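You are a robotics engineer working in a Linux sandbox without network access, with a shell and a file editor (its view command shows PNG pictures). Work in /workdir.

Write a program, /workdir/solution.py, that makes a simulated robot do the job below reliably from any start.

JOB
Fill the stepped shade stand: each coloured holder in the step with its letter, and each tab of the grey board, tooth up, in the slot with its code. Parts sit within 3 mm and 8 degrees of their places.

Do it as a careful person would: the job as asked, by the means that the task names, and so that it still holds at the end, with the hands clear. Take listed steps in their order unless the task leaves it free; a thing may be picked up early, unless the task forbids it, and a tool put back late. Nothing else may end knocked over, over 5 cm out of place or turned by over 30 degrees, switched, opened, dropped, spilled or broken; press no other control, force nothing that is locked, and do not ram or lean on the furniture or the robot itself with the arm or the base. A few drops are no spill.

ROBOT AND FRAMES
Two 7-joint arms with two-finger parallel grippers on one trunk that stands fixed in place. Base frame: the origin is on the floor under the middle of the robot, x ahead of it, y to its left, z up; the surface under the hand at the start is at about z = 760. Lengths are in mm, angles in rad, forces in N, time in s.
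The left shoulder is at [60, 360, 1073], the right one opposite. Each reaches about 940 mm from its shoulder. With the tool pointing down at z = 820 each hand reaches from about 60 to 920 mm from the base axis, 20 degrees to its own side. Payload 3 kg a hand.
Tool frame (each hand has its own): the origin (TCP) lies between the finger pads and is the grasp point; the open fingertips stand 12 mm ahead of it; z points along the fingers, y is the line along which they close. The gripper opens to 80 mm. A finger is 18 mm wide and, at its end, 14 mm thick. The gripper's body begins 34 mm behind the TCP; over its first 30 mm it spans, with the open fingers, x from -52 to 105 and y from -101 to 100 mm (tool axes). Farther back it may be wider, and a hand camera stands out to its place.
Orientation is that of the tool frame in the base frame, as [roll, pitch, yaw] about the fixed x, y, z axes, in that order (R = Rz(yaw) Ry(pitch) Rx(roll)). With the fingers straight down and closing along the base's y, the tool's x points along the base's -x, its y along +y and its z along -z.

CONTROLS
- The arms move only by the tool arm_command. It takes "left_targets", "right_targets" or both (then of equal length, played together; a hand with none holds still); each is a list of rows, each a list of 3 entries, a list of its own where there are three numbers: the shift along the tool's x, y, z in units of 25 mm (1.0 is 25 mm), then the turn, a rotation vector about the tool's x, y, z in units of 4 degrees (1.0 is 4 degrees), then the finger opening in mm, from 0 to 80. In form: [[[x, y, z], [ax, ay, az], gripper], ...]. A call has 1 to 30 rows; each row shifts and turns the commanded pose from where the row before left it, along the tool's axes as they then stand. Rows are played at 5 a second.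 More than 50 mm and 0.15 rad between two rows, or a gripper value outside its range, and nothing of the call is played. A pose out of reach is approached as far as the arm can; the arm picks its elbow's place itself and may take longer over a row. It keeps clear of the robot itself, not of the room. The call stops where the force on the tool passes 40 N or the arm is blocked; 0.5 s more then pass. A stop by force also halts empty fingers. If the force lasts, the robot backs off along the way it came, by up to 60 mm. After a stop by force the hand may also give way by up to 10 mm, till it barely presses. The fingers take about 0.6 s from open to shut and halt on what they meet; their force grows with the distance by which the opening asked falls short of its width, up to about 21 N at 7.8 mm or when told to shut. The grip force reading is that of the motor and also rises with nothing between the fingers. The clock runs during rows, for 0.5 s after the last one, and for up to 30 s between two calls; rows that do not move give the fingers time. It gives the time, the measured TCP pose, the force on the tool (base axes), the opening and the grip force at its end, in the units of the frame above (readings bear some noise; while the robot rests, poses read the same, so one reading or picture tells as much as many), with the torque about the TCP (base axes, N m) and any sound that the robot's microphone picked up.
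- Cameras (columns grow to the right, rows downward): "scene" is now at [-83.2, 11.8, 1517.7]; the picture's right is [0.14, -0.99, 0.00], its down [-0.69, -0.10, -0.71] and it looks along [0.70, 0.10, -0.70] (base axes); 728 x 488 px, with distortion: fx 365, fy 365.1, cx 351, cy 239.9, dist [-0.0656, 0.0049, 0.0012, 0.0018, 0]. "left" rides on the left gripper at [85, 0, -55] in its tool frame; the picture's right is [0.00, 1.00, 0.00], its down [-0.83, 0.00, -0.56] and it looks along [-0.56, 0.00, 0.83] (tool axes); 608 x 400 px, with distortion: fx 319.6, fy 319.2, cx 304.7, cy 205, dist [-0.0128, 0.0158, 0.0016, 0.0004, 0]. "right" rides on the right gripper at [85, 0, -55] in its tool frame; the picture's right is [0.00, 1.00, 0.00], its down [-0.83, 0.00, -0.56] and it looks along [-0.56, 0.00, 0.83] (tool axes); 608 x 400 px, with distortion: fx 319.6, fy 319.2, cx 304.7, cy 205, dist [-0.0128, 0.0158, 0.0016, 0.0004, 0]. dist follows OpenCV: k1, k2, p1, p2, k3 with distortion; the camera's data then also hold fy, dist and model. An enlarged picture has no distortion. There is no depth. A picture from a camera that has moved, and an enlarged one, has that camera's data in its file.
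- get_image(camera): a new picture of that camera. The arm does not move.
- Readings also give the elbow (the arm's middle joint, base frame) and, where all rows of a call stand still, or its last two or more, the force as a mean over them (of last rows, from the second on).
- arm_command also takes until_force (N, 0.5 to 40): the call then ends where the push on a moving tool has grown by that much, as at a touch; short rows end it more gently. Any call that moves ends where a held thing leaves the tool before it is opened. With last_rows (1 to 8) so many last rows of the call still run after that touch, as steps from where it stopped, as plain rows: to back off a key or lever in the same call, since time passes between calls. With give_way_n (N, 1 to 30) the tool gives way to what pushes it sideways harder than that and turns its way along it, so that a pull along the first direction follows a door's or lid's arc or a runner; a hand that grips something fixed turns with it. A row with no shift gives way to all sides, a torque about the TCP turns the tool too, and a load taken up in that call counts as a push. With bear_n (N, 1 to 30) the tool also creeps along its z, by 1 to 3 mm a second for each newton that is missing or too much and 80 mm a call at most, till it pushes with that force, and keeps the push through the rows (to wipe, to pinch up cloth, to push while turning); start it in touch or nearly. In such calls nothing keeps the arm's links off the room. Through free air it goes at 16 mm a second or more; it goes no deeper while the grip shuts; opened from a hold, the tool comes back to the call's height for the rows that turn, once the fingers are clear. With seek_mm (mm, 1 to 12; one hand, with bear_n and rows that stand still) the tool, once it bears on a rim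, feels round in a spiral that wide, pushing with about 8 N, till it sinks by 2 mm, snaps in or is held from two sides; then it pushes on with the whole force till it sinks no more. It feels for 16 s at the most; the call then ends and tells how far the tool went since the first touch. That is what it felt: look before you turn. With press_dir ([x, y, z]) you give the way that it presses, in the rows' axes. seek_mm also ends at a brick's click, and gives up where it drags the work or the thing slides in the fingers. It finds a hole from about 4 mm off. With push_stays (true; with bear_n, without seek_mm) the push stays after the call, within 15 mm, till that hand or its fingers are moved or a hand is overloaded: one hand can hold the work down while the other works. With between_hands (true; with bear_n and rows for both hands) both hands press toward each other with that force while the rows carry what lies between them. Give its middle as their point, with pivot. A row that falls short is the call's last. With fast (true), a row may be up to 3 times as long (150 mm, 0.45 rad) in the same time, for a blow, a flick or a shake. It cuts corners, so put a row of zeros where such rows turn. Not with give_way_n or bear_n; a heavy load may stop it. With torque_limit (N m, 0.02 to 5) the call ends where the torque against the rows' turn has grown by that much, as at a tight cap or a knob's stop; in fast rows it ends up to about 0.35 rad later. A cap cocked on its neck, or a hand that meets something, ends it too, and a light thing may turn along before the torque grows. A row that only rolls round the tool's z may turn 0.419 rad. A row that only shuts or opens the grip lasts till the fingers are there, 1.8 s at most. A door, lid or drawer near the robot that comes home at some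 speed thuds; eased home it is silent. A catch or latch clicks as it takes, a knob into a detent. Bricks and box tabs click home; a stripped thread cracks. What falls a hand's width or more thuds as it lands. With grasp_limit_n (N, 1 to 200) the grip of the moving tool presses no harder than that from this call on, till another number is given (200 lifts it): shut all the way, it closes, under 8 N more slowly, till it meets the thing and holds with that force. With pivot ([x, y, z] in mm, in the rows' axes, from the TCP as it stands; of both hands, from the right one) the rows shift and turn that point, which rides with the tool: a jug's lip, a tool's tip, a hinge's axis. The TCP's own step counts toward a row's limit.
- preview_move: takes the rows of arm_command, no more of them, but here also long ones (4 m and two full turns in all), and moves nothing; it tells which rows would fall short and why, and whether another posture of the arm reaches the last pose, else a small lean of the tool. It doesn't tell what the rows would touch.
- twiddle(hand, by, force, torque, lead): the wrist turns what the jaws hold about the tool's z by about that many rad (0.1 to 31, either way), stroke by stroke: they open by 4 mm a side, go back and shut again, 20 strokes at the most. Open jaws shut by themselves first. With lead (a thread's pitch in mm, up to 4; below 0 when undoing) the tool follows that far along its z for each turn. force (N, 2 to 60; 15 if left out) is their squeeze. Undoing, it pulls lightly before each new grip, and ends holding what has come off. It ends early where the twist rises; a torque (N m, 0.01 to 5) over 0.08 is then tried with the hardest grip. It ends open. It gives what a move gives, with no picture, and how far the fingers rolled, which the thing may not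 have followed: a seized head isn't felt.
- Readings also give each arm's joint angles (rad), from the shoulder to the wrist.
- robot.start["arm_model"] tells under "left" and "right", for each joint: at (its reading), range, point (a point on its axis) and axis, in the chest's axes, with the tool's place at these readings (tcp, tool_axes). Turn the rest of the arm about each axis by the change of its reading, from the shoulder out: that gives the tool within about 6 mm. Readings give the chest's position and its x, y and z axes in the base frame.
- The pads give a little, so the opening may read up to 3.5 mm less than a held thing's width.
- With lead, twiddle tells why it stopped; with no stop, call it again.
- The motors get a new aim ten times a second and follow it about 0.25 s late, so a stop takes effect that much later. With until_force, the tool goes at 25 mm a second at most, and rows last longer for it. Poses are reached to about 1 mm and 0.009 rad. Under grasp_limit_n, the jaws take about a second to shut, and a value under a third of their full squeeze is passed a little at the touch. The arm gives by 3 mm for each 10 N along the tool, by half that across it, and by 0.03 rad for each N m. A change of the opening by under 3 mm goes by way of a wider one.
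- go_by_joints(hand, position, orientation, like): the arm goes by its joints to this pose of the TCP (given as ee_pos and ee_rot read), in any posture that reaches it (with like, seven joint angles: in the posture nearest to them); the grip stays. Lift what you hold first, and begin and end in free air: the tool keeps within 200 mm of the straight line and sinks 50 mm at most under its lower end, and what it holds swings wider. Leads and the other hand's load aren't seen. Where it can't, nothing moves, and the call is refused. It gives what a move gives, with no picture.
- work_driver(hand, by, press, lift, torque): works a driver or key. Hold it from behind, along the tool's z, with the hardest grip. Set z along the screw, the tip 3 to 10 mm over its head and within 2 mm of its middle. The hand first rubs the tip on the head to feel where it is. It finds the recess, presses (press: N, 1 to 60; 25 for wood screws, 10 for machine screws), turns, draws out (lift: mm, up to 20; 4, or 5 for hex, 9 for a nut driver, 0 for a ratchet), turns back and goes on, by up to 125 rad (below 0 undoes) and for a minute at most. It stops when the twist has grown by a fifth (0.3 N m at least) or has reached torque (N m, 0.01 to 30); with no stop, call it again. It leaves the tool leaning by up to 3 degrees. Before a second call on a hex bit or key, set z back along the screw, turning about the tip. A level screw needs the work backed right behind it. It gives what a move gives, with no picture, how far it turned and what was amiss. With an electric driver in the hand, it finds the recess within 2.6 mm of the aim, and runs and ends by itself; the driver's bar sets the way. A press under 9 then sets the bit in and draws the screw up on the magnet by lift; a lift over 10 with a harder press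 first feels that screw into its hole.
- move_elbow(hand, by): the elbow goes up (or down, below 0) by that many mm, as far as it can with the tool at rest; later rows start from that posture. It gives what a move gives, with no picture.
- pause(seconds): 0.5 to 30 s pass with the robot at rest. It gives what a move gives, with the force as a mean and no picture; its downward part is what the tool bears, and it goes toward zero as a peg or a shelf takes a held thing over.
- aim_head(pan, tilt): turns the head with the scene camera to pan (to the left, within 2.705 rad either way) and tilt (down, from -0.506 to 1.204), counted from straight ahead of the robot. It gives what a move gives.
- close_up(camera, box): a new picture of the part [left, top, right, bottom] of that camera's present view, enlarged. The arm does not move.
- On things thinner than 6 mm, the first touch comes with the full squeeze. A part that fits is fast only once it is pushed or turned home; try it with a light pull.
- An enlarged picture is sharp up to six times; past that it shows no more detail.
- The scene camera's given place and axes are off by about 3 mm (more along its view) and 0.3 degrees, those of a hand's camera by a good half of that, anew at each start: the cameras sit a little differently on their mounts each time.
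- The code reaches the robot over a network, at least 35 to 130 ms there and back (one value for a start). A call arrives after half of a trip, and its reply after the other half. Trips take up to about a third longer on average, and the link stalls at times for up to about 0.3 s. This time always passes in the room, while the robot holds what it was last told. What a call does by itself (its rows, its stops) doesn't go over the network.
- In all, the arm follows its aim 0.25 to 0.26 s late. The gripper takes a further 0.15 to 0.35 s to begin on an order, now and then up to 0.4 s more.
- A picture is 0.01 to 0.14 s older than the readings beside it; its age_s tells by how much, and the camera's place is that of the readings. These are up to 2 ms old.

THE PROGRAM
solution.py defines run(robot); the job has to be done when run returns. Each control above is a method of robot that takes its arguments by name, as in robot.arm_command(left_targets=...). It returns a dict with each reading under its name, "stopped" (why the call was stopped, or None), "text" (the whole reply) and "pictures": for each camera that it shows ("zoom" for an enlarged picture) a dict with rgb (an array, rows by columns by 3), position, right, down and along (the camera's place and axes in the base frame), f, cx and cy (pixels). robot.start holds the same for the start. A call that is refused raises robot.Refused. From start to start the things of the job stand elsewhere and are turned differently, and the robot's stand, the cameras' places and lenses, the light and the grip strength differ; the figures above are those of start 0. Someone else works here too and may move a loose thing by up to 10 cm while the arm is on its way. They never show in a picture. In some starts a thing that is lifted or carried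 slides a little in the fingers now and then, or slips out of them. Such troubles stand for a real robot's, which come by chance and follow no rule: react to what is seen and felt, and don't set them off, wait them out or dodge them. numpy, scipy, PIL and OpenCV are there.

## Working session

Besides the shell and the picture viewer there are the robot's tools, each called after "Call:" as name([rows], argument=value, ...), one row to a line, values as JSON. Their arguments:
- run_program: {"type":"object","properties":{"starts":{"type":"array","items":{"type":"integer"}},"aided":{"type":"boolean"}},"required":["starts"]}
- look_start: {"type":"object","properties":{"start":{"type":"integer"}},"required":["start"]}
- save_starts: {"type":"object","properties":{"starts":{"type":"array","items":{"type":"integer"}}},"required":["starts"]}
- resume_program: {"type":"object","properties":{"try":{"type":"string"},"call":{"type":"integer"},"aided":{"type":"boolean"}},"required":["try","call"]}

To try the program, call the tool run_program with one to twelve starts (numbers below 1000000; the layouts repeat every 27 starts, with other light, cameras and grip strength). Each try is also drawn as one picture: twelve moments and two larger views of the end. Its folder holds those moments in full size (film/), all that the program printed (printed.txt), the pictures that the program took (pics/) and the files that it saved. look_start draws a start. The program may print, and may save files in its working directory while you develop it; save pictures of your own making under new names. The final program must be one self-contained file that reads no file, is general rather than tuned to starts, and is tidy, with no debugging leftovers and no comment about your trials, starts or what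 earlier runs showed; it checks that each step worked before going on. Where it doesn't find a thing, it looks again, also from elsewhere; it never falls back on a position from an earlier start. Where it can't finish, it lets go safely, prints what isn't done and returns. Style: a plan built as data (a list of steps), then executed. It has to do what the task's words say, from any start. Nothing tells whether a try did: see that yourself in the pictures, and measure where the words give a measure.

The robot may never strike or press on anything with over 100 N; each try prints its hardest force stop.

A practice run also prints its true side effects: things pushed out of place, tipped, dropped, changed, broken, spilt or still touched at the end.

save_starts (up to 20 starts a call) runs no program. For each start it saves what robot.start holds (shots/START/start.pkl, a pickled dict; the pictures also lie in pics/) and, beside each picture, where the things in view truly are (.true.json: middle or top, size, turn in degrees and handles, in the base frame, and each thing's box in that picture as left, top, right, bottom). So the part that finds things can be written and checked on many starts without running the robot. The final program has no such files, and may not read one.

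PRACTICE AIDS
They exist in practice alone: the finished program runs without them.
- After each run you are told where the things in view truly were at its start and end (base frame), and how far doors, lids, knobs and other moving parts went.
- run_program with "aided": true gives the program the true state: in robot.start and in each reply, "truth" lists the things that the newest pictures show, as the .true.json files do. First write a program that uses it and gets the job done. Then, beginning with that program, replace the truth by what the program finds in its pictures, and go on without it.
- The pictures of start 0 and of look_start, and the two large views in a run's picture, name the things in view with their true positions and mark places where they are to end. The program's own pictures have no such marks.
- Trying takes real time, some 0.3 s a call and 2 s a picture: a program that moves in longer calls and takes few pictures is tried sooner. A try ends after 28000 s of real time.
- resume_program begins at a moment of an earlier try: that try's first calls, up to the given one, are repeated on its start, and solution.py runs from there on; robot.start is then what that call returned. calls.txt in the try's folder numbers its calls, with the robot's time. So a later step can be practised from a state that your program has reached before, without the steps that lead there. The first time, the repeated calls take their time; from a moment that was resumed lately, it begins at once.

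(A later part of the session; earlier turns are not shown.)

```bash
cd /workdir; sed -n 420,831p src/6_job.py
```

```text
        for tab in sorted((tab for tab in self.waiting_tabs() if tab.berth), key=distance):
            for socket in sorted(self.free_sockets(), key=distance, reverse=True):
                if distance(tab) < min(130, distance(socket) - 30):
                    legs = self.legs_to(tab, socket)
                    if len(legs) == 1:
                        self.carry(tab, legs[0])
                        return True
        return False

    def slides(self, part, goal):
        """Motions along the desk, long ones first, after which a hand could take the part to the goal."""
        terrain, spine = self.terrain(part, lean=True), part.spine()
        skin = place(part.frame, part.shape.skin)
        for distance, end in itertools.product((60, 30), (1, -1)):
            tip = skin[end * place(inv(spine), skin)[:, 1] > part.grippable - 4]
            ways = [shift(*turn("z", heading(end * spine[:, 1]) + veer)[:3, 0] * distance) for veer in (0, -9, 9)]
            slide = min(ways, key=lambda way: terrain.bumping(tip, place(way, tip)))
            if terrain.room(place(slide, tip), 1) > -8:
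                with self.supposing({part: self.place_of(slide @ part.frame)}):
                    helpful = self.legs_to(part, goal) or self.makeshift_legs(part, goal)
                if helpful:
                    yield slide

    def drag_tools(self, part, slide):
        """Ways (cost, arm, tool frame) to set the closed fingertips on a part for the slide."""
        terrain, spine = self.terrain(part, lean=True), part.spine()
        top = place(part.frame, part.shape.corners)[:, 2].max()
        ahead = shift(*spine[:2, 3], top) @ turn("z", heading(spine[:, 1] * (spine[:3, 1] @ slide[:3, 3])))
        for arm, share in itertools.product(self.arms, (0, 0.4, 0.8)):
            for tools in batches(ahead @ shift(share * part.grippable) @ np.array(list(presses())), 54):
                stages = [raised(blend(np.eye(4), slide, done) @ tools, -4) for done in (0, 0.33, 0.67, 1)]
                costs = sum(terrain.crowding(arm.model, stage, np.zeros(len(stage))) for stage in stages)
                yield costs.min() + share, arm, tools[costs.argmin()]

    def drag_out(self, part, goal):
        """Draws a part out of a tight spot under the closed fingertips; tells if there was a way to."""
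        for slide in self.slides(part, goal):
            cost, arm, tool = min(self.drag_tools(part, slide), key=lambda way: way[0])
            note("drag", part, cost, arm.side, tool[:3, 3], tool[:3, 2], heading(tool[:, 1]), slide[:3, 3])
            if cost < TOUCHING:
                self.travel(arm, raised(tool, HOVER), 0.0)
                if arm.play([raised(tool, -8)], pace=5, until_force=2):
                    arm.bear_down([arm.aim] * 5 + [slide @ arm.aim], 4, pace=4)
                    note("dragged", arm.pose[:3, 3], arm.force)
                    part.frame = slide @ part.frame
                arm.move([raised(arm.aim, HOVER)])
                self.inspect(part)
                return True
        return False

    def holds(self, arm):
        skew = gap(np.eye(4), self.grip.slack)[1]
        return -0.5 - 0.3 * min(self.grip.width, 10) < arm.width - self.grip.width < 1.5 + skew / 3

    def check_hold(self, arm):
        if not self.holds(arm):
            raise Trouble(f"{self.held} is not properly between the fingers")

    def confirm(self, part, view):
        """Whether the view from over a part shows it where it was; its frame is made more exact."""
        if isinstance(part, Tab) and part.berth:
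            in_place = self.check_carrier(part.berth.carrier, view)
            if not in_place:
                self.search_carriers()
            return in_place
        view = self.for_seeing(part, view)
        fit = part.refit(part.frame, view, reach=3)
        note("hover", part, fit.support, part.middle(fit.frame) - part.middle(), np.degrees(rotation_of(inv(part.frame) @ fit.frame)))
        if fit.support < 0.4 or np.greater(part.offset_from(fit.frame), (5, 9)).any():
            return False
        part.frame = fit_shape(part.shape, fit.frame, [view, part.sighting], part.loose_doubt).frame
        note("both", part, part.middle(), np.degrees(rotation_of(part.frame)))
        return True

    @staticmethod
    def reach_down(arm, tool, to_ground):
        """Lowers the open fingers to the tool frame, or on to the ground just under it."""
        near = raised(tool, 2.0 * to_ground)
        arm.move([arm.aim_for(near)], pace=5, until_force=5)
        if gap(arm.pose, near)[0] > 4 or arm.force[2] > 4:
            raise Trouble("something is in the way of the fingers")
        arm.settle(near, within=1.0)
        if to_ground:
            arm.play([raised(arm.aim, -4.5)], pace=0.7, until_force=2)
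            note("ground", (arm.pose - tool)[:3, 3], arm.force)

    def way_up(self, arm):
        """Frames that lift the held part, and draw it out from under anything that overhangs it."""
        terrain, load = self.terrain(self.held, lean=True), place(inv(self.grip.frame), self.held.shape.skin)
        best, fewest = None, np.inf
        for x, y, yaw in sorted(itertools.product(spread(42, 6), repeat=3), key=norm):
            aside = shift(x, y) @ about(arm.aim[:3, 3], turn("z", yaw)) @ arm.aim
            touches = (terrain.over(place(raised(aside, HOVER), load), 4) < 0).sum()
            if touches < 0.7 * fewest:
                way = np.array([raised(blend(arm.aim, aside, share), height)
                                for height, share in ((4, 0), (9, 0), (18, 0.2), (30, 0.7), (HOVER, 1))])
                if best is None or terrain.crowding(arm.model, way[2:], [arm.width] * 3).max() < TOUCHING:
                    best, fewest = way, touches
                    note("way up", x, y, yaw, touches)
            if fewest == 0:
                break
        return best

    def pick(self, arm, part, grip):
        """Takes the part up; tells whether it was still there."""
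        over = raised(part.levelled() @ grip.frame @ grip.slack, HOVER)
        self.travel(arm, over, grip.taking)
        arm.settle(over, within=2.5)
        if not self.confirm(part, arm.look(part.surroundings(margin=15))):
            return False
        tool = part.levelled() @ grip.frame @ grip.slack
        self.reach_down(arm, tool, to_ground=isinstance(part, Tab) and part.lies())
        if any(gap(np.eye(4), grip.slack)):
            arm.shut_slowly()
        else:
            arm.set_fingers(0.0)
        x, _, z = place(inv(tool), arm.pose[:3, 3])
        self.held, self.grip, part.berth = part, grip._replace(frame=grip.frame @ shift(x, 0, z)), None
        note("gripped", part, arm.width, x, z, arm.force)
        self.check_hold(arm)
        arm.move(self.way_up(arm))
        self.check_hold(arm)
        return True

    def line_up(self, arm, berth):
        """Goes over the berth and sees how the part sits in the fingers; tells if the berth is there."""
        part = self.held
        self.travel(arm, raised(berth.frame @ self.grip.frame, berth.depth + 12 if berth.depth else 22))
        self.check_hold(arm)
        view = arm.look(np.vstack([part.surroundings(), part.surroundings(raised(part.frame, -30))]))
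        fit = part.refit_held(self.grip, self.for_seeing(part, view))
        note("held", part, arm.width, fit.support, part.middle(fit.frame) - part.middle(), np.degrees(rotation_of(inv(part.frame) @ fit.frame)))
        if fit.support > 0.5:
            part.frame = fit.frame
            self.grip = self.grip._replace(frame=inv(fit.frame) @ arm.pose)
        return not berth.depth or self.check_carrier(berth.carrier, view)

    def enter(self, arm, berth, nudge):
        """Lowers the part into the berth; tells if it went in, and lifts it off the rim if not.

        Where the fingers have room for that, a tab has to meet the floor of its berth.
        """
        part = self.held
        goal = berth.frame @ shift(*nudge) @ self.grip.frame
        fingers = place(goal, both_fingers(FINGER_SKIN, self.grip.leaving))
        lowest = max(part.lowest if berth.depth else 1.0, 2.0 - self.terrain(part).room(fingers, 1))
        above = raised(goal, max(berth.depth, lowest) + (4.5 if berth.depth else 16))
        arm.settle(above, inv(self.grip.frame)[:3, 3])
        note("settled", float(lowest), ((arm.pose - above) @ inv(self.grip.frame))[:3, 3] + (*nudge, 0))
        stopped = arm.play([raised(arm.aim, lowest - (arm.pose - goal)[2, 3])], pace=2.5, until_force=4)
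        note("entered", bool(stopped), (arm.pose @ inv(self.grip.frame) - berth.frame)[:3, 3], arm.force, arm.width)
        self.check_hold(arm)
        if not stopped and lowest <= -PAST_FLOOR:
            arm.move([above], pace=5)
            raise Trouble(f"{part} has missed its place")
        if stopped and berth.depth and (arm.pose - goal)[2, 3] > max(lowest + 1, berth.depth - part.safe_entry):
            arm.move([raised(arm.aim, 8)])
            return False
        return True

    def put(self, arm, berth):
        part, as_taken = self.held, self.grip
        for nudge in NUDGES:
            self.grip = as_taken
            if nudge is None or not self.line_up(arm, berth):
                self.search_carriers()
            elif self.enter(arm, berth, nudge):
                self.let_go(arm)
                part.frame, part.berth = berth.frame, berth
                return
        raise Trouble(f"{part} does not go in")

    def let_go(self, arm):
        part, self.held = self.held, None
        part.frame = arm.pose @ inv(self.grip.frame)
        arm.set_fingers(max(self.grip.leaving, arm.width + 5))
        arm.move([raised(arm.aim, height) for height in (5, 12, 25, HOVER)])

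    def carry(self, part, leg):
        """Takes the part along one leg; if that fails, it is put back where it came from."""
        origin = part.berth or self.place_of(part.frame)
        note("leg", part, leg.arm.side, leg.grip.frame[:3, 3], leg.grip.frame[:3, 2], leg.grip.width, leg.berth.local[:3, 3])
        try:
            if self.pick(leg.arm, part, leg.grip):
                self.put(leg.arm, leg.berth)
        except Trouble as trouble:
            print(f"{part}: {trouble}")
            note("TROUBLE", part, trouble)
            part.mishaps += 1
            self.back_out(leg.arm, origin)
        self.inspect(part)

    def back_out(self, arm, origin):
        """Frees the hand after something went wrong."""
        if self.held and self.holds(arm):
            with contextlib.suppress(Trouble):
                return self.put(arm, origin)
        if self.held:
            if arm.width > 1.5:
                arm.play([raised(arm.aim, DESK_Z + FINGER_TIP - arm.pose[2, 3])], pace=5, until_force=3)
            self.let_go(arm)
        else:
            arm.move([raised(arm.aim, HOVER)])

    def bring(self, part, berth):
        """Takes a part to a berth, in as many legs as that needs, and sees that it is there."""
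        if part.frame is None:
            self.inspect(part)
        for _ in range(10):
            if part.berth is berth:
                return
            loose = part.berth is None and part.lies()
            legs = self.legs_to(part, berth) or loose and self.makeshift_legs(part, berth)
            if legs:
                self.carry(part, legs[0])
            elif not (loose and (self.drag_out(part, berth) or self.make_room(part))):
                part.mishaps += 1
                raise Trouble(f"no hand has room to take {part} to its place")
        if part.berth is not berth:
            raise Trouble(f"{part} does not stay in its place")


# ---------------------------------------------------------------------------- the job

UNMAPPED_HEIGHT = 240.0
HEAD_PANS, HEAD_TILT = (-0.25, 0.25), 0.8

# Looks in the board's frame, for the left arm and mirrored for the right: (target, eye, tool yaw).
SURVEY = [((0, 380, 60), (-230, 520, 330), -30), ((50, 250, 70), (-230, 250, 330), 0),
          ((80, 270, 80), (-40, 110, 340), 40), ((120, 270, 60), (120, 110, 340), 60),
          ((160, 90, 40), (130, 270, 340), -80)]
CALIBRATION = [((32, 0, 22), (150, 30, 230), -165), ((32, 0, 22), (32, 10, 260), -100),
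               ((32, 0, 22), (10, 120, 230), -80), ((32, 0, 22), (-90, 0, 230), 0)]


class Job(Handler):
    """The steps that get the job done."""

    def clear_view(self):
        """Takes both arms to the side, keeping their height until they are off the desk."""
        for arm in self.arms:
            goal = self.parking_place(arm)
            arm.move([raised(goal, max(0.0, arm.pose[2, 3] - goal[2, 3])), goal])

    def board_sightings(self):
        """Fits of the board with their views; the head turns to look again as long as more are wanted."""
        for pan in (None, *HEAD_PANS):
            if pan is not None:
                ask(self.robot, "aim_head", pan=pan, tilt=HEAD_TILT)
                self.scene_camera = camera_frame(ask(self.robot, "get_image", camera="scene")["pictures"]["scene"])
            for guess in guess_board(self.overview()):
                view = self.overview(place(guess, 1.3 * BOARD_WITH_STAND.corners))
                yield fit_board(guess, view), view

    def find_board(self):
        best = Fit(None, 0.5)
        for count, (fit, view) in enumerate(self.board_sightings(), 1):
            note("board seen", fit.support, fit.frame[:3, 3])
            if fit.support > best.support:
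                best, self.scene_lens.white = fit, board_white([view], fit.frame)
            if best.support > 0.68 or (best.frame is not None and count % BOARD_GUESSES == 0):
                break
        else:
            raise Trouble("the stand is not in view")
        self.board.frame = self.stand.frame = best.frame
        self.chart = Chart(self.on_board((60, 0, 0)), 400, 620, 1.0)
        over_desk = place(inv(best.frame), self.chart.at(DESK_Z))[..., 0] > -BOARD_HALF[0] - 30
        self.grounds = [np.float32(DESK_Z + over_desk * UNMAPPED_HEIGHT)]

    def map_desk(self):
        for arm, look in itertools.product(self.arms, SURVEY):
            view = self.watch_from(arm, look)
            others = self.side_views(view, BASELINE)
            if len(others) == 2:
                self.scans.append((view, surface_points(view, others)))
        if len(self.scans) < 2 * len(SURVEY) - 1:
            raise Trouble("the desk has not been seen well enough")
        from_afar = self.board.frame
        fit = max((refit_board(from_afar, view) for view, _ in self.scans[2::5]), key=lambda fit: fit.support)
        note("near", fit.support, (fit.frame - from_afar)[:3, 3])
        if fit.support > 0.5:
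            self.board.frame = self.stand.frame = fit.frame
            self.scene_lens.seat = inv(self.scene_camera) @ fit.frame @ inv(from_afar) @ self.scene_camera
        self.draw_map()

    def calibrate_cameras(self):
        stand = self.on_board(corners_of(block(62, 120, 20, 20, 32)))
        views = [self.watch_from(arm, look, stand) for arm in self.arms[::-1] for look in CALIBRATION]
        board = self.board.frame = self.stand.frame = calibrate(self.board.frame, views)
        for arm in self.arms:
            arm.lens.white = board_white([view for view in views if view.lens is arm.lens], board)
        letters = step_letters(views, board)
        for letter, (x, z) in zip(letters, STEPS):
            self.homes[self.holders[letter]] = Berth(self.stand, shift(x, 0, z), POCKET_DEPTH)
        note("board", board[:3, 3], heading(board[:, 0]), letters)
        self.draw_map()

    def read_tabs(self):
        frames, matches = np.array([socket.frame for socket in self.sockets]), []
        for group in np.split(frames, 2):
            points = place_all(group, corners_of(block(8, 10, 0, TAB_LENGTH))).reshape(-1, 3)
            view = self.watch(points.mean(0), [(-150, 0, 160), (150, 0, 160)], points)
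            matches += [code_matches(frame, view) for frame in group]
        matches = np.array(matches)
        sockets, codes = linear_sum_assignment(-matches)
        note("codes", [CODES[k] for k in codes], matches[sockets, codes], (matches.argmax(1) == codes).all())
        if matches[sockets, codes].min() < 0.4:
            raise Trouble("the codes of the tabs are not clear")
        for socket, code in zip(self.sockets, codes):
            self.note_place(self.tabs[CODES[code]], socket.frame)

    def find_holder(self, letter):
        self.inspect(self.holders[letter])

    def seat_holder(self, letter):
        holder = self.holders[letter]
        if not holder.given_up():
            self.bring(holder, self.homes[holder])

    def urgency(self, tab):
        """Tabs that are held by their edges go first, while there is room beside them."""
        legs = [] if tab.frame is None else self.legs_to(tab, self.homes[tab])
        if not legs:
            return (-tab.mishaps - 1,)
        first, last = legs[0], legs[-1]
        return -tab.mishaps, last.grip.width, first.grip.width, -len(legs), first.arm is self.busy_arm

    def insert_tab(self, letter):
        """Puts one more tab into the holder."""
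        tabs = [tab for tab in self.waiting_tabs(letter) if not tab.given_up()]
        if tabs and self.at_home(self.holders[letter]):
            tab = max(tabs, key=self.urgency)
            self.bring(tab, self.homes[tab])

    def has_way_home(self, tab, socket):
        """Whether the tab can be fetched from the socket once the rows before its own are full."""
        earlier = {other: self.homes[other] for other in self.waiting_tabs(LETTERS[:LETTERS.index(tab.code[0])])
                   if self.at_home(self.holders[other.code[0]])}
        with self.supposing({**earlier, tab: socket}):
            return bool(self.legs_to(tab, self.homes[tab]))

    def free_tabs(self):
        """Moves each tab that full rows would box in to a socket that stays within reach."""
        for tab in self.waiting_tabs():
            if tab.berth and self.at_home(self.holders[tab.code[0]]) and not self.has_way_home(tab, tab.berth):
                for socket in sorted(self.free_sockets(), key=lambda socket: socket.local[0, 3]):
                    if len(self.legs_to(tab, socket)) == 1 and self.has_way_home(tab, socket):
                        self.bring(tab, socket)
                        break

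    def check_work(self):
        """Looks over the filled stand, and more closely at each part that is in doubt."""
        view = self.watch(self.stand.middle() + (0, 0, 40), [(-130, 0, 160)],
                          place(self.stand.frame, corners_of(block(50, 60, 10, 100, 32))))
        if not self.check_carrier(self.stand, view):
            self.search_carriers()
        for tab in filter(self.at_home, self.tabs.values()):
            fit = tab.refit(tab.frame, self.for_seeing(tab, view))
            note("check", tab, fit.support, np.array(tab.offset_from(fit.frame)))
            if not tab.agrees_with(fit):
                self.inspect(self.holders[tab.code[0]])
                self.inspect(tab)


Step = namedtuple("Step", "title action arguments needed")

SEATING = [Step(f"seat holder {letter}", Job.seat_holder, (letter,), False) for letter in LETTERS]
FILLING = {letter: [Step(f"put a tab into holder {letter}", Job.insert_tab, (letter,), False)] * len(SLOT_Y)
           for letter in LETTERS}

# The rows are filled from the front, since a full row keeps the hand from the one before it.
# A step that is already done costs nothing, so the repeats only catch up on what is missing.
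PLAN = [
    Step("clear the view", Job.clear_view, (), True),
    Step("find the stand", Job.find_board, (), True),
    Step("map the desk", Job.map_desk, (), True),
    Step("calibrate the hand cameras", Job.calibrate_cameras, (), True),
    Step("read the tabs", Job.read_tabs, (), True),
    *[Step(f"find holder {letter}", Job.find_holder, (letter,), False) for letter in LETTERS],
    *SEATING,
    *FILLING["A"],
    *SEATING,
    Step("free the tabs that would be boxed in", Job.free_tabs, (), False),
    *FILLING["B"],
    *FILLING["C"],
    Step("check the work", Job.check_work, (), False),
    *SEATING,
    *FILLING["A"], *FILLING["B"], *FILLING["C"],
    Step("clear the hands", Job.park, (), False),
]
ATTEMPTS = 3


def attempt(job, step):
    for _ in range(ATTEMPTS):
        try:
            step.action(job, *step.arguments)
            return True
        except Trouble as trouble:
            print(f"{step.title}: {trouble}")
            note("TROUBLE", step.title, trouble)
    return False


def run(robot):
    job = Job(robot)
    for step in PLAN:
        note("STEP", step.title)
        if not attempt(job, step) and step.needed:
            break
    undone = [part.name for part in job.parts if not job.at_home(part)]
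    print("Not in place: " + ", ".join(undone) if undone else "All holders and tabs are in their places.")
```

```bash
cd /workdir; cat build.py; python3 build.py dev; python3 -c "import solution" && echo ok; df -h /workdir | tail -1
```

```text
import sys,glob,re,pickle,numpy as np
mode=sys.argv[1]
parts=sorted(glob.glob('src/[0-9]*.py'))
text=''.join(open(p).read() for p in parts)
for extra in sys.argv[2:]: text+='\n\n'+open(extra).read()
if mode=='dev':
    st=pickle.load(open('shots/0/start.pkl','rb'))
    base={k:st[k] for k in ('arm_model','chest position','chest axes')}
    text+='\n_BASE=%r\n'%pickle.dumps(base)+open('dev.py').read()
else:
    text=''.join(l for l in text.splitlines(True) if not re.match(r'\s*note\(',l)).rstrip()+'\n'
open('solution.py','w').write(text)
print(len(text.splitlines()),'lines')
2386 lines
ok
/dev/vda        252G  4.2G   77G   6% /
```

Call:
run_program(starts=[1089,4008,1116,2000,9015,1201,1202,1203,1204,1205])

```text
start 1089: the program ran to its end; ended at 751 s after 383 calls; force stops 0; side effects: none; picture: runs/034_start1089/film.png
truly, at the start (base frame, mm): sample tab middle [648.0, 102.0, 794.0], turned -90.0 degrees; sample tab middle [700.0, 136.0, 794.0], turned -90.0 degrees; sample tab middle [648.0, -148.0, 794.0], turned -90.0 degrees; sample tab middle [700.0, -182.0, 794.0], turned -90.0 degrees; tab holder middle [603.0, -298.0, 772.0], turned 45.0 degrees; sample tab middle [648.0, -216.0, 794.0], turned -90.0 degrees; sample tab middle [700.0, 68.0, 794.0], turned -90.0 degrees; sample tab middle [700.0, -216.0, 794.0], turned -90.0 degrees; sample tab middle [648.0, 136.0, 794.0], turned -90.0 degrees; tab holder middle [594.0, 161.0, 778.0], turned -115.0 degrees; sample tab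 middle [700.0, -148.0, 794.0], turned -90.0 degrees; sample tab middle [648.0, -182.0, 794.0], turned -90.0 degrees; sample tab middle [648.0, 68.0, 794.0], turned -90.0 degrees; sample tab middle [700.0, 102.0, 794.0], turned -90.0 degrees; tab holder middle [756.0, -192.0, 773.0], turned -82.0 degrees; pink flask lid middle [688.0, -393.0, 975.0], turned -90.0 degrees
truly, at the end (base frame, mm): sample tab middle [640.0, -3.0, 814.0], turned -90.0 degrees; sample tab middle [640.0, -27.0, 814.0], turned -90.0 degrees; sample tab middle [640.0, -52.0, 814.0], turned -90.0 degrees; sample tab middle [640.0, -77.0, 814.0], turned -90.0 degrees; tab holder middle [634.0, -40.0, 788.0], turned -90.0 degrees; sample tab middle [678.0, -2.0, 825.0], turned -90.0 degrees; sample tab middle [678.0, -27.0, 825.0], turned -90.0 degrees; sample tab middle [678.0, -52.0, 825.0], turned -90.0 degrees; sample tab middle [678.0, -77.0, 825.0], turned -90.0 degrees; tab holder middle [672.0, -40.0, 799.0], turned -90.0 degrees; sample tab middle [700.0, -148.0, 794.0], turned -90.0 degrees; sample tab middle [716.0, -27.0, 836.0], turned -90.0 degrees; sample tab middle [716.0, -52.0, 836.0], turned -90.0 degrees; sample tab middle [716.0, -77.0, 836.0], turned -90.0 degrees; tab holder middle [710.0, -40.0, 810.0], turned -90.0 degrees; pink flask lid middle [688.0, -393.0, 975.0], turned -90.0 degrees
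truly, parts that move: lamp head turns from 0 (shut) to 35 (open) degrees: -0 at the start, -0 to -0 on the way, -0 at the end; powder jar lid turns from 0 (shut) to 170 (open) degrees: 128 at the start, 128 to 128 on the way, 128 at the end; locking tweezers leaf turns from 0 (shut) to 4 (open) degrees: 4.5 at the start, 4.5 to 4.5 on the way, 4.5 at the end
put a tab into holder C: no hand has room to take tab C1 to its place
put a tab into holder C: no hand has room to take tab C1 to its place
put a tab into holder C: no hand has room to take tab C1 to its place
put a tab into holder C: no hand has room to take tab C1 to its place
put a tab into holder C: no hand has room to take tab C1 to its place
put a tab into holder C: no hand has room to take tab C1 to its place
put a tab into holder C: no hand has room to take tab C1 to its place
put a tab into holder C: no hand has room to take tab C1 to its place
put a tab into holder C: no hand has room to take tab C1 to its place
put a tab into holder C: no hand has room to take tab C1 to its place
put a tab into holder C: no hand has room to take tab C1 to its place
put a tab into holder C: no hand has room to take tab C1 to its place
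Not in place: tab C1

start 4008: the program ran to its end; ended at 633 s after 361 calls; force stops 0; side effects: none; picture: runs/034_start4008/film.png
truly, at the start (base frame, mm): sample tab middle [698.0, 102.0, 794.0], turned -90.0 degrees; sample tab middle [750.0, 136.0, 794.0], turned -90.0 degrees; sample tab middle [698.0, -148.0, 794.0], turned -90.0 degrees; sample tab middle [750.0, -182.0, 794.0], turned -90.0 degrees; tab holder middle [637.0, -352.0, 772.0], turned -173.0 degrees; sample tab middle [698.0, -216.0, 794.0], turned -90.0 degrees; sample tab middle [750.0, 68.0, 794.0], turned -90.0 degrees; sample tab middle [750.0, -216.0, 794.0], turned -90.0 degrees; sample tab middle [698.0, 136.0, 794.0], turned -90.0 degrees; tab holder middle [716.0, 240.0, 772.0], turned -156.0 degrees; sample tab middle [750.0, -148.0, 794.0], turned -90.0 degrees; sample tab middle [698.0, -182.0, 794.0], turned -90.0 degrees; sample tab middle [698.0, 68.0, 794.0], turned -90.0 degrees; sample tab middle [750.0, 102.0, 794.0], turned -90.0 degrees; tab holder middle [615.0, -40.0, 778.0], turned -90.0 degrees; pink flask lid middle [738.0, -393.0, 975.0], turned -90.0 degrees
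truly, at the end (base frame, mm): sample tab middle [690.0, -3.0, 814.0], turned -90.0 degrees; sample tab middle [690.0, -28.0, 814.0], turned -90.0 degrees; sample tab middle [690.0, -53.0, 814.0], turned -90.0 degrees; sample tab middle [690.0, -78.0, 814.0], turned -90.0 degrees; tab holder middle [684.0, -40.0, 788.0], turned -90.0 degrees; sample tab middle [728.0, -2.0, 825.0], turned -90.0 degrees; sample tab middle [728.0, -27.0, 825.0], turned -89.0 degrees; sample tab middle [729.0, -52.0, 825.0], turned -90.0 degrees; sample tab middle [728.0, -77.0, 825.0], turned -90.0 degrees; tab holder middle [722.0, -40.0, 799.0], turned -90.0 degrees; sample tab middle [766.0, -2.0, 836.0], turned -90.0 degrees; sample tab middle [766.0, -27.0, 836.0], turned -90.0 degrees; sample tab middle [766.0, -52.0, 836.0], turned -90.0 degrees; sample tab middle [766.0, -77.0, 836.0], turned -89.0 degrees; tab holder middle [760.0, -40.0, 810.0], turned -90.0 degrees; pink flask lid middle [738.0, -393.0, 975.0], turned -90.0 degrees
truly, parts that move: lamp head turns from 0 (shut) to 35 (open) degrees: -0 at the start, -0 to -0 on the way, -0 at the end; lamp button slides from 0 (shut) to 3 (open) mm: -0 at the start, -0 to -0 on the way, -0 at the end; powder jar lid turns from 0 (shut) to 170 (open) degrees: 128 at the start, 128 to 128 on the way, 128 at the end; tweezers slide lock slides from 0 (shut) to 80 (open) mm: 0 at the start, 0 to 0 on the way, 0 at the end
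All holders and tabs are in their places.

start 1116: the program ran to its end; ended at 748 s after 395 calls; force stops 0; side effects: none; picture: runs/034_start1116/film.png
truly, at the start (base frame, mm): sample tab middle [648.0, 102.0, 794.0], turned -90.0 degrees; sample tab middle [700.0, 136.0, 794.0], turned -90.0 degrees; sample tab middle [648.0, -148.0, 794.0], turned -90.0 degrees; sample tab middle [700.0, -182.0, 794.0], turned -90.0 degrees; tab holder middle [603.0, -298.0, 772.0], turned 45.0 degrees; sample tab middle [648.0, -216.0, 794.0], turned -90.0 degrees; sample tab middle [700.0, 68.0, 794.0], turned -90.0 degrees; sample tab middle [700.0, -216.0, 794.0], turned -90.0 degrees; sample tab middle [648.0, 136.0, 794.0], turned -90.0 degrees; tab holder middle [594.0, 161.0, 778.0], turned -115.0 degrees; sample tab middle [700.0, -148.0, 794.0], turned -90.0 degrees; sample tab middle [648.0, -182.0, 794.0], turned -90.0 degrees; sample tab middle [648.0, 68.0, 794.0], turned -90.0 degrees; sample tab middle [700.0, 102.0, 794.0], turned -90.0 degrees; tab holder middle [756.0, -192.0, 773.0], turned -82.0 degrees; pink flask lid middle [688.0, -393.0, 975.0], turned -90.0 degrees
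truly, at the end (base frame, mm): sample tab middle [640.0, -2.0, 814.0], turned -90.0 degrees; sample tab middle [640.0, -27.0, 814.0], turned -90.0 degrees; sample tab middle [640.0, -52.0, 814.0], turned -90.0 degrees; sample tab middle [640.0, -77.0, 814.0], turned -90.0 degrees; tab holder middle [634.0, -40.0, 788.0], turned -90.0 degrees; sample tab middle [678.0, -2.0, 825.0], turned -90.0 degrees; sample tab middle [678.0, -27.0, 825.0], turned -90.0 degrees; sample tab middle [677.0, -53.0, 825.0], turned -90.0 degrees; sample tab middle [678.0, -77.0, 825.0], turned -90.0 degrees; tab holder middle [672.0, -40.0, 799.0], turned -90.0 degrees; sample tab middle [716.0, -3.0, 836.0], turned -90.0 degrees; sample tab middle [716.0, -28.0, 836.0], turned -90.0 degrees; sample tab middle [717.0, -53.0, 836.0], turned -90.0 degrees; sample tab middle [716.0, -78.0, 836.0], turned -90.0 degrees; tab holder middle [710.0, -40.0, 810.0], turned -90.0 degrees; pink flask lid middle [688.0, -393.0, 975.0], turned -90.0 degrees
truly, parts that move: lamp head turns from 0 (shut) to 35 (open) degrees: -0 at the start, -0 to -0 on the way, -0 at the end; powder jar lid turns from 0 (shut) to 170 (open) degrees: 128 at the start, 128 to 128 on the way, 128 at the end; locking tweezers leaf turns from 0 (shut) to 4 (open) degrees: 4.5 at the start, 4.5 to 4.5 on the way, 4.5 at the end; tweezers slide lock slides from 0 (shut) to 80 (open) mm: 0 at the start, 0 to 0 on the way, 0 at the end
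All holders and tabs are in their places.

start 2000: the program ran to its end; ended at 573 s after 345 calls; force stops 0; side effects: none; picture: runs/034_start2000/film.png
truly, at the start (base frame, mm): sample tab middle [698.0, 152.0, 794.0], turned -90.0 degrees; sample tab middle [750.0, 186.0, 794.0], turned -90.0 degrees; sample tab middle [698.0, -98.0, 794.0], turned -90.0 degrees; sample tab middle [750.0, -132.0, 794.0], turned -90.0 degrees; tab holder middle [619.0, -159.0, 778.0], turned -105.0 degrees; sample tab middle [698.0, -166.0, 794.0], turned -90.0 degrees; sample tab middle [750.0, 118.0, 794.0], turned -90.0 degrees; sample tab middle [750.0, -166.0, 794.0], turned -90.0 degrees; sample tab middle [698.0, 186.0, 794.0], turned -90.0 degrees; tab holder middle [645.0, 235.0, 776.0], turned 74.0 degrees; sample tab middle [750.0, -98.0, 794.0], turned -90.0 degrees; sample tab middle [698.0, -132.0, 794.0], turned -90.0 degrees; sample tab middle [698.0, 118.0, 794.0], turned -90.0 degrees; sample tab middle [750.0, 152.0, 794.0], turned -90.0 degrees; tab holder middle [595.0, 44.0, 778.0], turned -94.0 degrees; pink flask lid middle [738.0, -343.0, 975.0], turned -90.0 degrees
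truly, at the end (base frame, mm): sample tab middle [690.0, 47.0, 814.0], turned -90.0 degrees; sample tab middle [690.0, 22.0, 814.0], turned -90.0 degrees; sample tab middle [690.0, -3.0, 814.0], turned -90.0 degrees; sample tab middle [690.0, -28.0, 814.0], turned -90.0 degrees; tab holder middle [684.0, 10.0, 788.0], turned -90.0 degrees; sample tab middle [728.0, 47.0, 825.0], turned -90.0 degrees; sample tab middle [728.0, 22.0, 825.0], turned -90.0 degrees; sample tab middle [728.0, -3.0, 825.0], turned -90.0 degrees; sample tab middle [728.0, -28.0, 825.0], turned -90.0 degrees; tab holder middle [722.0, 10.0, 799.0], turned -90.0 degrees; sample tab middle [766.0, 47.0, 836.0], turned -90.0 degrees; sample tab middle [766.0, 22.0, 836.0], turned -90.0 degrees; sample tab middle [766.0, -3.0, 836.0], turned -90.0 degrees; sample tab middle [765.0, -28.0, 836.0], turned -90.0 degrees; tab holder middle [760.0, 9.0, 810.0], turned -90.0 degrees; pink flask lid middle [738.0, -343.0, 975.0], turned -90.0 degrees
truly, parts that move: lamp head turns from 0 (shut) to 35 (open) degrees: -0 at the start, -0 to -0 on the way, -0 at the end; powder jar lid turns from 0 (shut) to 170 (open) degrees: 128 at the start, 128 to 128 on the way, 128 at the end; tweezers slide lock slides from 0 (shut) to 80 (open) mm: 0 at the start, 0 to 0 on the way, 0 at the end
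All holders and tabs are in their places.

start 9015: the program ran to its end; ended at 581 s after 345 calls; force stops 0; side effects: none; picture: runs/034_start9015/film.png
truly, at the start (base frame, mm): sample tab middle [748.0, 252.0, 794.0], turned -90.0 degrees; sample tab middle [800.0, 286.0, 794.0], turned -90.0 degrees; sample tab middle [748.0, 2.0, 794.0], turned -90.0 degrees; sample tab middle [800.0, -32.0, 794.0], turned -90.0 degrees; tab holder middle [673.0, -120.0, 776.0], turned 120.0 degrees; sample tab middle [748.0, -66.0, 794.0], turned -90.0 degrees; sample tab middle [800.0, 218.0, 794.0], turned -90.0 degrees; sample tab middle [800.0, -66.0, 794.0], turned -90.0 degrees; sample tab middle [748.0, 286.0, 794.0], turned -90.0 degrees; tab holder middle [645.0, 291.0, 778.0], turned -121.0 degrees; sample tab middle [800.0, 2.0, 794.0], turned -90.0 degrees; sample tab middle [748.0, -32.0, 794.0], turned -90.0 degrees; sample tab middle [748.0, 218.0, 794.0], turned -90.0 degrees; sample tab middle [800.0, 252.0, 794.0], turned -90.0 degrees; tab holder middle [641.0, 116.0, 778.0], turned -56.0 degrees; pink flask lid middle [788.0, -243.0, 975.0], turned -90.0 degrees
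truly, at the end (base frame, mm): sample tab middle [740.0, 148.0, 814.0], turned -90.0 degrees; sample tab middle [740.0, 123.0, 814.0], turned -90.0 degrees; sample tab middle [740.0, 98.0, 814.0], turned -90.0 degrees; sample tab middle [740.0, 73.0, 814.0], turned -90.0 degrees; tab holder middle [734.0, 110.0, 788.0], turned -90.0 degrees; sample tab middle [778.0, 147.0, 825.0], turned -90.0 degrees; sample tab middle [778.0, 122.0, 825.0], turned -90.0 degrees; sample tab middle [778.0, 98.0, 825.0], turned -90.0 degrees; sample tab middle [778.0, 72.0, 825.0], turned -90.0 degrees; tab holder middle [772.0, 110.0, 799.0], turned -90.0 degrees; sample tab middle [816.0, 148.0, 836.0], turned -90.0 degrees; sample tab middle [816.0, 123.0, 836.0], turned -90.0 degrees; sample tab middle [816.0, 98.0, 836.0], turned -90.0 degrees; sample tab middle [816.0, 73.0, 836.0], turned -90.0 degrees; tab holder middle [810.0, 110.0, 810.0], turned -90.0 degrees
truly, parts that move: lamp head turns from 0 (shut) to 35 (open) degrees: -0 at the start, -0 to -0 on the way, -0 at the end; lamp button slides from 0 (shut) to 3 (open) mm: -0 at the start, -0 to -0 on the way, -0 at the end; powder jar lid turns from 0 (shut) to 170 (open) degrees: 128 at the start, 128 to 128 on the way, 128 at the end; tweezers slide lock slides from 0 (shut) to 80 (open) mm: 0 at the start, 0 to 0 on the way, 0 at the end
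All holders and tabs are in their places.

start 1201: the program ran to its end; ended at 568 s after 344 calls; force stops 0; side effects: none; picture: runs/034_start1201/film.png
truly, at the start (base frame, mm): sample tab middle [698.0, 202.0, 794.0], turned -90.0 degrees; sample tab middle [750.0, 236.0, 794.0], turned -90.0 degrees; sample tab middle [698.0, -48.0, 794.0], turned -90.0 degrees; sample tab middle [750.0, -82.0, 794.0], turned -90.0 degrees; tab holder middle [642.0, -147.0, 778.0], turned 67.0 degrees; sample tab middle [698.0, -116.0, 794.0], turned -90.0 degrees; sample tab middle [750.0, 168.0, 794.0], turned -90.0 degrees; sample tab middle [750.0, -116.0, 794.0], turned -90.0 degrees; sample tab middle [698.0, 236.0, 794.0], turned -90.0 degrees; tab holder middle [739.0, 323.0, 772.0], turned 172.0 degrees; sample tab middle [750.0, -48.0, 794.0], turned -90.0 degrees; sample tab middle [698.0, -82.0, 794.0], turned -90.0 degrees; sample tab middle [698.0, 168.0, 794.0], turned -90.0 degrees; sample tab middle [750.0, 202.0, 794.0], turned -90.0 degrees; tab holder middle [615.0, 60.0, 778.0], turned -90.0 degrees; lamp head middle [773.0, 490.0, 1257.0], turned to -0.0 degrees (shut 0.0, open 35.0)
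truly, at the end (base frame, mm): sample tab middle [690.0, 97.0, 814.0], turned -90.0 degrees; sample tab middle [690.0, 72.0, 814.0], turned -90.0 degrees; sample tab middle [689.0, 47.0, 814.0], turned -90.0 degrees; sample tab middle [690.0, 22.0, 814.0], turned -90.0 degrees; tab holder middle [684.0, 60.0, 788.0], turned -90.0 degrees; sample tab middle [728.0, 98.0, 825.0], turned -90.0 degrees; sample tab middle [728.0, 73.0, 825.0], turned -90.0 degrees; sample tab middle [728.0, 48.0, 825.0], turned -90.0 degrees; sample tab middle [728.0, 23.0, 825.0], turned -90.0 degrees; tab holder middle [722.0, 60.0, 799.0], turned -90.0 degrees; sample tab middle [766.0, 98.0, 836.0], turned -90.0 degrees; sample tab middle [766.0, 73.0, 836.0], turned -90.0 degrees; sample tab middle [766.0, 48.0, 836.0], turned -90.0 degrees; sample tab middle [767.0, 23.0, 836.0], turned -90.0 degrees; tab holder middle [760.0, 60.0, 810.0], turned -90.0 degrees; pink flask lid middle [738.0, -293.0, 975.0], turned -90.0 degrees
truly, parts that move: lamp head turns from 0 (shut) to 35 (open) degrees: -0 at the start, -0 to -0 on the way, -0 at the end; powder jar lid turns from 0 (shut) to 170 (open) degrees: 128 at the start, 128 to 128 on the way, 128 at the end; tweezers slide lock slides from 0 (shut) to 80 (open) mm: 0 at the start, 0 to 0 on the way, 0 at the end
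All holders and tabs are in their places.

start 1202: the program ran to its end; ended at 598 s after 370 calls; force stops 0; side effects: none; picture: runs/034_start1202/film.png
truly, at the start (base frame, mm): sample tab middle [748.0, 252.0, 794.0], turned -90.0 degrees; sample tab middle [800.0, 286.0, 794.0], turned -90.0 degrees; sample tab middle [748.0, 2.0, 794.0], turned -90.0 degrees; sample tab middle [800.0, -32.0, 794.0], turned -90.0 degrees; tab holder middle [666.0, -121.0, 776.0], turned 69.0 degrees; sample tab middle [748.0, -66.0, 794.0], turned -90.0 degrees; sample tab middle [800.0, 218.0, 794.0], turned -90.0 degrees; sample tab middle [800.0, -66.0, 794.0], turned -90.0 degrees; sample tab middle [748.0, 286.0, 794.0], turned -90.0 degrees; tab holder middle [788.0, 419.0, 772.0], turned 24.0 degrees; sample tab middle [800.0, 2.0, 794.0], turned -90.0 degrees; sample tab middle [748.0, -32.0, 794.0], turned -90.0 degrees; sample tab middle [748.0, 218.0, 794.0], turned -90.0 degrees; sample tab middle [800.0, 252.0, 794.0], turned -90.0 degrees; tab holder middle [665.0, 110.0, 778.0], turned -90.0 degrees; lamp head middle [823.0, 540.0, 1257.0], turned to -0.0 degrees (shut 0.0, open 35.0)
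truly, at the end (base frame, mm): sample tab middle [740.0, 148.0, 814.0], turned -90.0 degrees; sample tab middle [740.0, 123.0, 814.0], turned -90.0 degrees; sample tab middle [740.0, 98.0, 814.0], turned -90.0 degrees; sample tab middle [740.0, 73.0, 814.0], turned -90.0 degrees; tab holder middle [734.0, 110.0, 788.0], turned -90.0 degrees; sample tab middle [778.0, 147.0, 825.0], turned -90.0 degrees; sample tab middle [778.0, 122.0, 825.0], turned -90.0 degrees; sample tab middle [778.0, 97.0, 825.0], turned -90.0 degrees; sample tab middle [778.0, 72.0, 825.0], turned -90.0 degrees; tab holder middle [772.0, 110.0, 799.0], turned -90.0 degrees; sample tab middle [815.0, 147.0, 836.0], turned -90.0 degrees; sample tab middle [815.0, 122.0, 836.0], turned -90.0 degrees; sample tab middle [815.0, 97.0, 836.0], turned -90.0 degrees; sample tab middle [816.0, 72.0, 836.0], turned -90.0 degrees; tab holder middle [810.0, 110.0, 810.0], turned -90.0 degrees
truly, parts that move: lamp head turns from 0 (shut) to 35 (open) degrees: -0 at the start, -0 to -0 on the way, -0 at the end; powder jar lid turns from 0 (shut) to 170 (open) degrees: 128 at the start, 128 to 128 on the way, 128 at the end; tweezers slide lock slides from 0 (shut) to 80 (open) mm: 0 at the start, 0 to 0 on the way, 0 at the end
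All holders and tabs are in their places.

start 1203: the program ran to its end; ended at 1407 s after 589 calls; force stops 1, the hardest at 40 N; side effects: none; picture: runs/034_start1203/film.png
truly, at the start (base frame, mm): sample tab middle [748.0, 202.0, 794.0], turned -90.0 degrees; sample tab middle [800.0, 236.0, 794.0], turned -90.0 degrees; sample tab middle [748.0, -48.0, 794.0], turned -90.0 degrees; sample tab middle [800.0, -82.0, 794.0], turned -90.0 degrees; tab holder middle [636.0, 104.0, 777.0], turned -119.0 degrees; sample tab middle [748.0, -116.0, 794.0], turned -90.0 degrees; sample tab middle [800.0, 168.0, 794.0], turned -90.0 degrees; sample tab middle [800.0, -116.0, 794.0], turned -90.0 degrees; sample tab middle [748.0, 236.0, 794.0], turned -90.0 degrees; tab holder middle [712.0, 276.0, 777.0], turned -83.0 degrees; sample tab middle [800.0, -48.0, 794.0], turned -90.0 degrees; sample tab middle [748.0, -82.0, 794.0], turned -90.0 degrees; sample tab middle [748.0, 168.0, 794.0], turned -90.0 degrees; sample tab middle [800.0, 202.0, 794.0], turned -90.0 degrees; tab holder middle [812.0, 306.0, 772.0], turned 137.0 degrees
truly, at the end (base frame, mm): sample tab middle [708.0, 103.0, 814.0], turned -86.0 degrees; sample tab middle [710.0, 78.0, 814.0], turned -86.0 degrees; sample tab middle [712.0, 53.0, 814.0], turned -86.0 degrees; sample tab middle [714.0, 28.0, 814.0], turned -86.0 degrees; tab holder middle [706.0, 65.0, 788.0], turned -86.0 degrees; sample tab middle [748.0, 106.0, 825.0], turned -86.0 degrees; sample tab middle [748.0, 81.0, 825.0], turned -86.0 degrees; sample tab middle [750.0, 56.0, 825.0], turned -86.0 degrees; sample tab middle [729.0, 182.0, 769.0], turned 160.0 degrees; tab holder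 middle [744.0, 68.0, 799.0], turned -86.0 degrees; sample tab middle [785.0, 109.0, 836.0], turned -86.0 degrees; sample tab middle [787.0, 84.0, 836.0], turned -86.0 degrees; sample tab middle [789.0, 59.0, 836.0], turned -86.0 degrees; sample tab middle [790.0, 34.0, 836.0], turned -86.0 degrees; tab holder middle [782.0, 71.0, 810.0], turned -86.0 degrees; pink flask lid middle [788.0, -293.0, 975.0], turned -90.0 degrees
truly, parts that move: lamp head turns from 0 (shut) to 35 (open) degrees: -0 at the start, -0 to -0 on the way, -0 at the end; lamp button slides from 0 (shut) to 3 (open) mm: -0 at the start, -0 to -0 on the way, -0 at the end; powder jar lid turns from 0 (shut) to 170 (open) degrees: 128 at the start, 128 to 128 on the way, 128 at the end; tweezers slide lock slides from 0 (shut) to 80 (open) mm: 0 at the start, 0 to 0 on the way, 0 at the end
ng as the tool got
tab B4: the left arm stopped: stopped in row 9 (left hand): the force on the tool changed by as much as was asked; the commanded pose now lies on the row's line, as far along as the tool got
tab B4: the left arm stopped: stopped in row 9 (left hand): the force on the tool changed by as much as was asked; the commanded pose now lies on the row's line, as far along as the tool got
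tab B4: the left arm stopped: stopped in row 9 (left hand): the force on the tool changed by as much as was asked; the commanded pose now lies on the row's line, as far along as the tool got
put a tab into holder B: tab B4 does not stay in its place
tab B4: the left arm stopped: stopped in row 9 (left hand): the force on the tool changed by as much as was asked; the commanded pose now lies on the row's line, as far along as the tool got
tab B4: the left arm stopped: stopped in row 9 (left hand): the force on the tool changed by as much as was asked; the commanded pose now lies on the row's line, as far along as the tool got
tab B4: the left arm stopped: stopped in row 9 (left hand): the force on the tool changed by as much as was asked; the commanded pose now lies on the row's line, as far along as the tool got
tab B4: the left arm stopped: stopped in row 5 (left hand): the force on the tool changed by as much as was asked; the commanded pose now lies on the row's line, as far along as the tool got
tab B4: tab B4 is not properly between the fingers
tab B4: the left arm stopped: stopped in row 9 (left hand): the force on the tool changed by as much as was asked; the commanded pose now lies on the row's line, as far along as the tool got
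tab B4: the left arm stopped: stopped in row 9 (left hand): the force on the tool changed by as much as was asked; the commanded pose now lies on the row's line, as far along as the tool got
tab B4: the left arm stopped: stopped in row 9 (left hand): the force on the tool changed by as much as was asked; the commanded pose now lies on the row's line, as far along as the tool got
tab B4: the left arm stopped: stopped in row 9 (left hand): the force on the tool passed its limit at 40 N (the readings are from after the stop); the commanded pose is now the measured one
tab B4: the left arm stopped: stopped in row 9 (left hand): the force on the tool changed by as much as was asked; the commanded pose now lies on the row's line, as far along as the tool got
put a tab into holder B: tab B4 does not stay in its place
Not in place: tab B4

start 1204: the program ran to its end; ended at 578 s after 355 calls; force stops 0; side effects: none; picture: runs/034_start1204/film.png
truly, at the start (base frame, mm): sample tab middle [748.0, 252.0, 794.0], turned -90.0 degrees; sample tab middle [800.0, 286.0, 794.0], turned -90.0 degrees; sample tab middle [748.0, 2.0, 794.0], turned -90.0 degrees; sample tab middle [800.0, -32.0, 794.0], turned -90.0 degrees; tab holder middle [673.0, -68.0, 778.0], turned 158.0 degrees; sample tab middle [748.0, -66.0, 794.0], turned -90.0 degrees; sample tab middle [800.0, 218.0, 794.0], turned -90.0 degrees; sample tab middle [800.0, -66.0, 794.0], turned -90.0 degrees; sample tab middle [748.0, 286.0, 794.0], turned -90.0 degrees; tab holder middle [641.0, 279.0, 778.0], turned 79.0 degrees; sample tab middle [800.0, 2.0, 794.0], turned -90.0 degrees; sample tab middle [748.0, -32.0, 794.0], turned -90.0 degrees; sample tab middle [748.0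, 218.0, 794.0], turned -90.0 degrees; sample tab middle [800.0, 252.0, 794.0], turned -90.0 degrees; tab holder middle [737.0, -157.0, 772.0], turned -8.0 degrees; pink flask lid middle [788.0, -243.0, 975.0], turned -90.0 degrees
truly, at the end (base frame, mm): sample tab middle [740.0, 148.0, 814.0], turned -90.0 degrees; sample tab middle [740.0, 122.0, 814.0], turned -90.0 degrees; sample tab middle [740.0, 97.0, 814.0], turned -90.0 degrees; sample tab middle [740.0, 72.0, 814.0], turned -90.0 degrees; tab holder middle [734.0, 110.0, 788.0], turned -90.0 degrees; sample tab middle [778.0, 147.0, 825.0], turned -89.0 degrees; sample tab middle [778.0, 123.0, 825.0], turned -90.0 degrees; sample tab middle [779.0, 98.0, 825.0], turned -90.0 degrees; sample tab middle [778.0, 73.0, 825.0], turned -90.0 degrees; tab holder middle [772.0, 110.0, 799.0], turned -90.0 degrees; sample tab middle [816.0, 148.0, 836.0], turned -90.0 degrees; sample tab middle [816.0, 123.0, 836.0], turned -90.0 degrees; sample tab middle [816.0, 97.0, 836.0], turned -90.0 degrees; sample tab middle [815.0, 72.0, 836.0], turned -90.0 degrees; tab holder middle [810.0, 110.0, 810.0], turned -90.0 degrees
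truly, parts that move: lamp head turns from 0 (shut) to 35 (open) degrees: -0 at the start, -0 to -0 on the way, -0 at the end; lamp button slides from 0 (shut) to 3 (open) mm: -0 at the start, -0 to -0 on the way, -0 at the end; powder jar lid turns from 0 (shut) to 170 (open) degrees: 128 at the start, 128 to 128 on the way, 128 at the end; tweezers slide lock slides from 0 (shut) to 80 (open) mm: 0 at the start, 0 to 0 on the way, 0 at the end
All holders and tabs are in their places.

start 1205: the program ran to its end; ended at 648 s after 377 calls; force stops 0; side effects: none; picture: runs/034_start1205/film.png
truly, at the start (base frame, mm): sample tab middle [748.0, 252.0, 794.0], turned -90.0 degrees; sample tab middle [800.0, 286.0, 794.0], turned -90.0 degrees; sample tab middle [748.0, 2.0, 794.0], turned -90.0 degrees; sample tab middle [800.0, -32.0, 794.0], turned -90.0 degrees; tab holder middle [687.0, -40.0, 778.0], turned -109.0 degrees; sample tab middle [748.0, -66.0, 794.0], turned -90.0 degrees; sample tab middle [800.0, 218.0, 794.0], turned -90.0 degrees; sample tab middle [800.0, -66.0, 794.0], turned -90.0 degrees; sample tab middle [748.0, 286.0, 794.0], turned -90.0 degrees; tab holder middle [661.0, 313.0, 778.0], turned 104.0 degrees; sample tab middle [800.0, 2.0, 794.0], turned -90.0 degrees; sample tab middle [748.0, -32.0, 794.0], turned -90.0 degrees; sample tab middle [748.0, 218.0, 794.0], turned -90.0 degrees; sample tab middle [800.0, 252.0, 794.0], turned -90.0 degrees; tab holder middle [769.0, -151.0, 772.0], turned 10.0 degrees; pink flask lid middle [788.0, -243.0, 975.0], turned -90.0 degrees
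truly, at the end (base frame, mm): sample tab middle [740.0, 148.0, 814.0], turned -90.0 degrees; sample tab middle [740.0, 123.0, 814.0], turned -90.0 degrees; sample tab middle [740.0, 98.0, 814.0], turned -90.0 degrees; sample tab middle [740.0, 72.0, 814.0], turned -90.0 degrees; tab holder middle [734.0, 110.0, 788.0], turned -90.0 degrees; sample tab middle [778.0, 148.0, 825.0], turned -90.0 degrees; sample tab middle [778.0, 123.0, 825.0], turned -90.0 degrees; sample tab middle [778.0, 98.0, 825.0], turned -90.0 degrees; sample tab middle [778.0, 73.0, 825.0], turned -90.0 degrees; tab holder middle [772.0, 110.0, 799.0], turned -90.0 degrees; sample tab middle [816.0, 148.0, 836.0], turned -90.0 degrees; sample tab middle [816.0, 123.0, 836.0], turned -90.0 degrees; sample tab middle [816.0, 98.0, 836.0], turned -90.0 degrees; sample tab middle [816.0, 72.0, 836.0], turned -90.0 degrees; tab holder middle [810.0, 110.0, 810.0], turned -90.0 degrees
truly, parts that move: lamp head turns from 0 (shut) to 35 (open) degrees: -0 at the start, -0 to -0 on the way, -0 at the end; powder jar lid turns from 0 (shut) to 170 (open) degrees: 128 at the start, 128 to 128 on the way, 128 at the end; tweezers slide lock slides from 0 (shut) to 80 (open) mm: 0 at the start, 0 to 0 on the way, 0 at the end
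holder A: the left arm stopped: stopped in row 10 (left hand): the force on the tool changed by as much as was asked; the commanded pose now lies on the row's line, as far along as the tool got
All holders and tabs are in their places.
```

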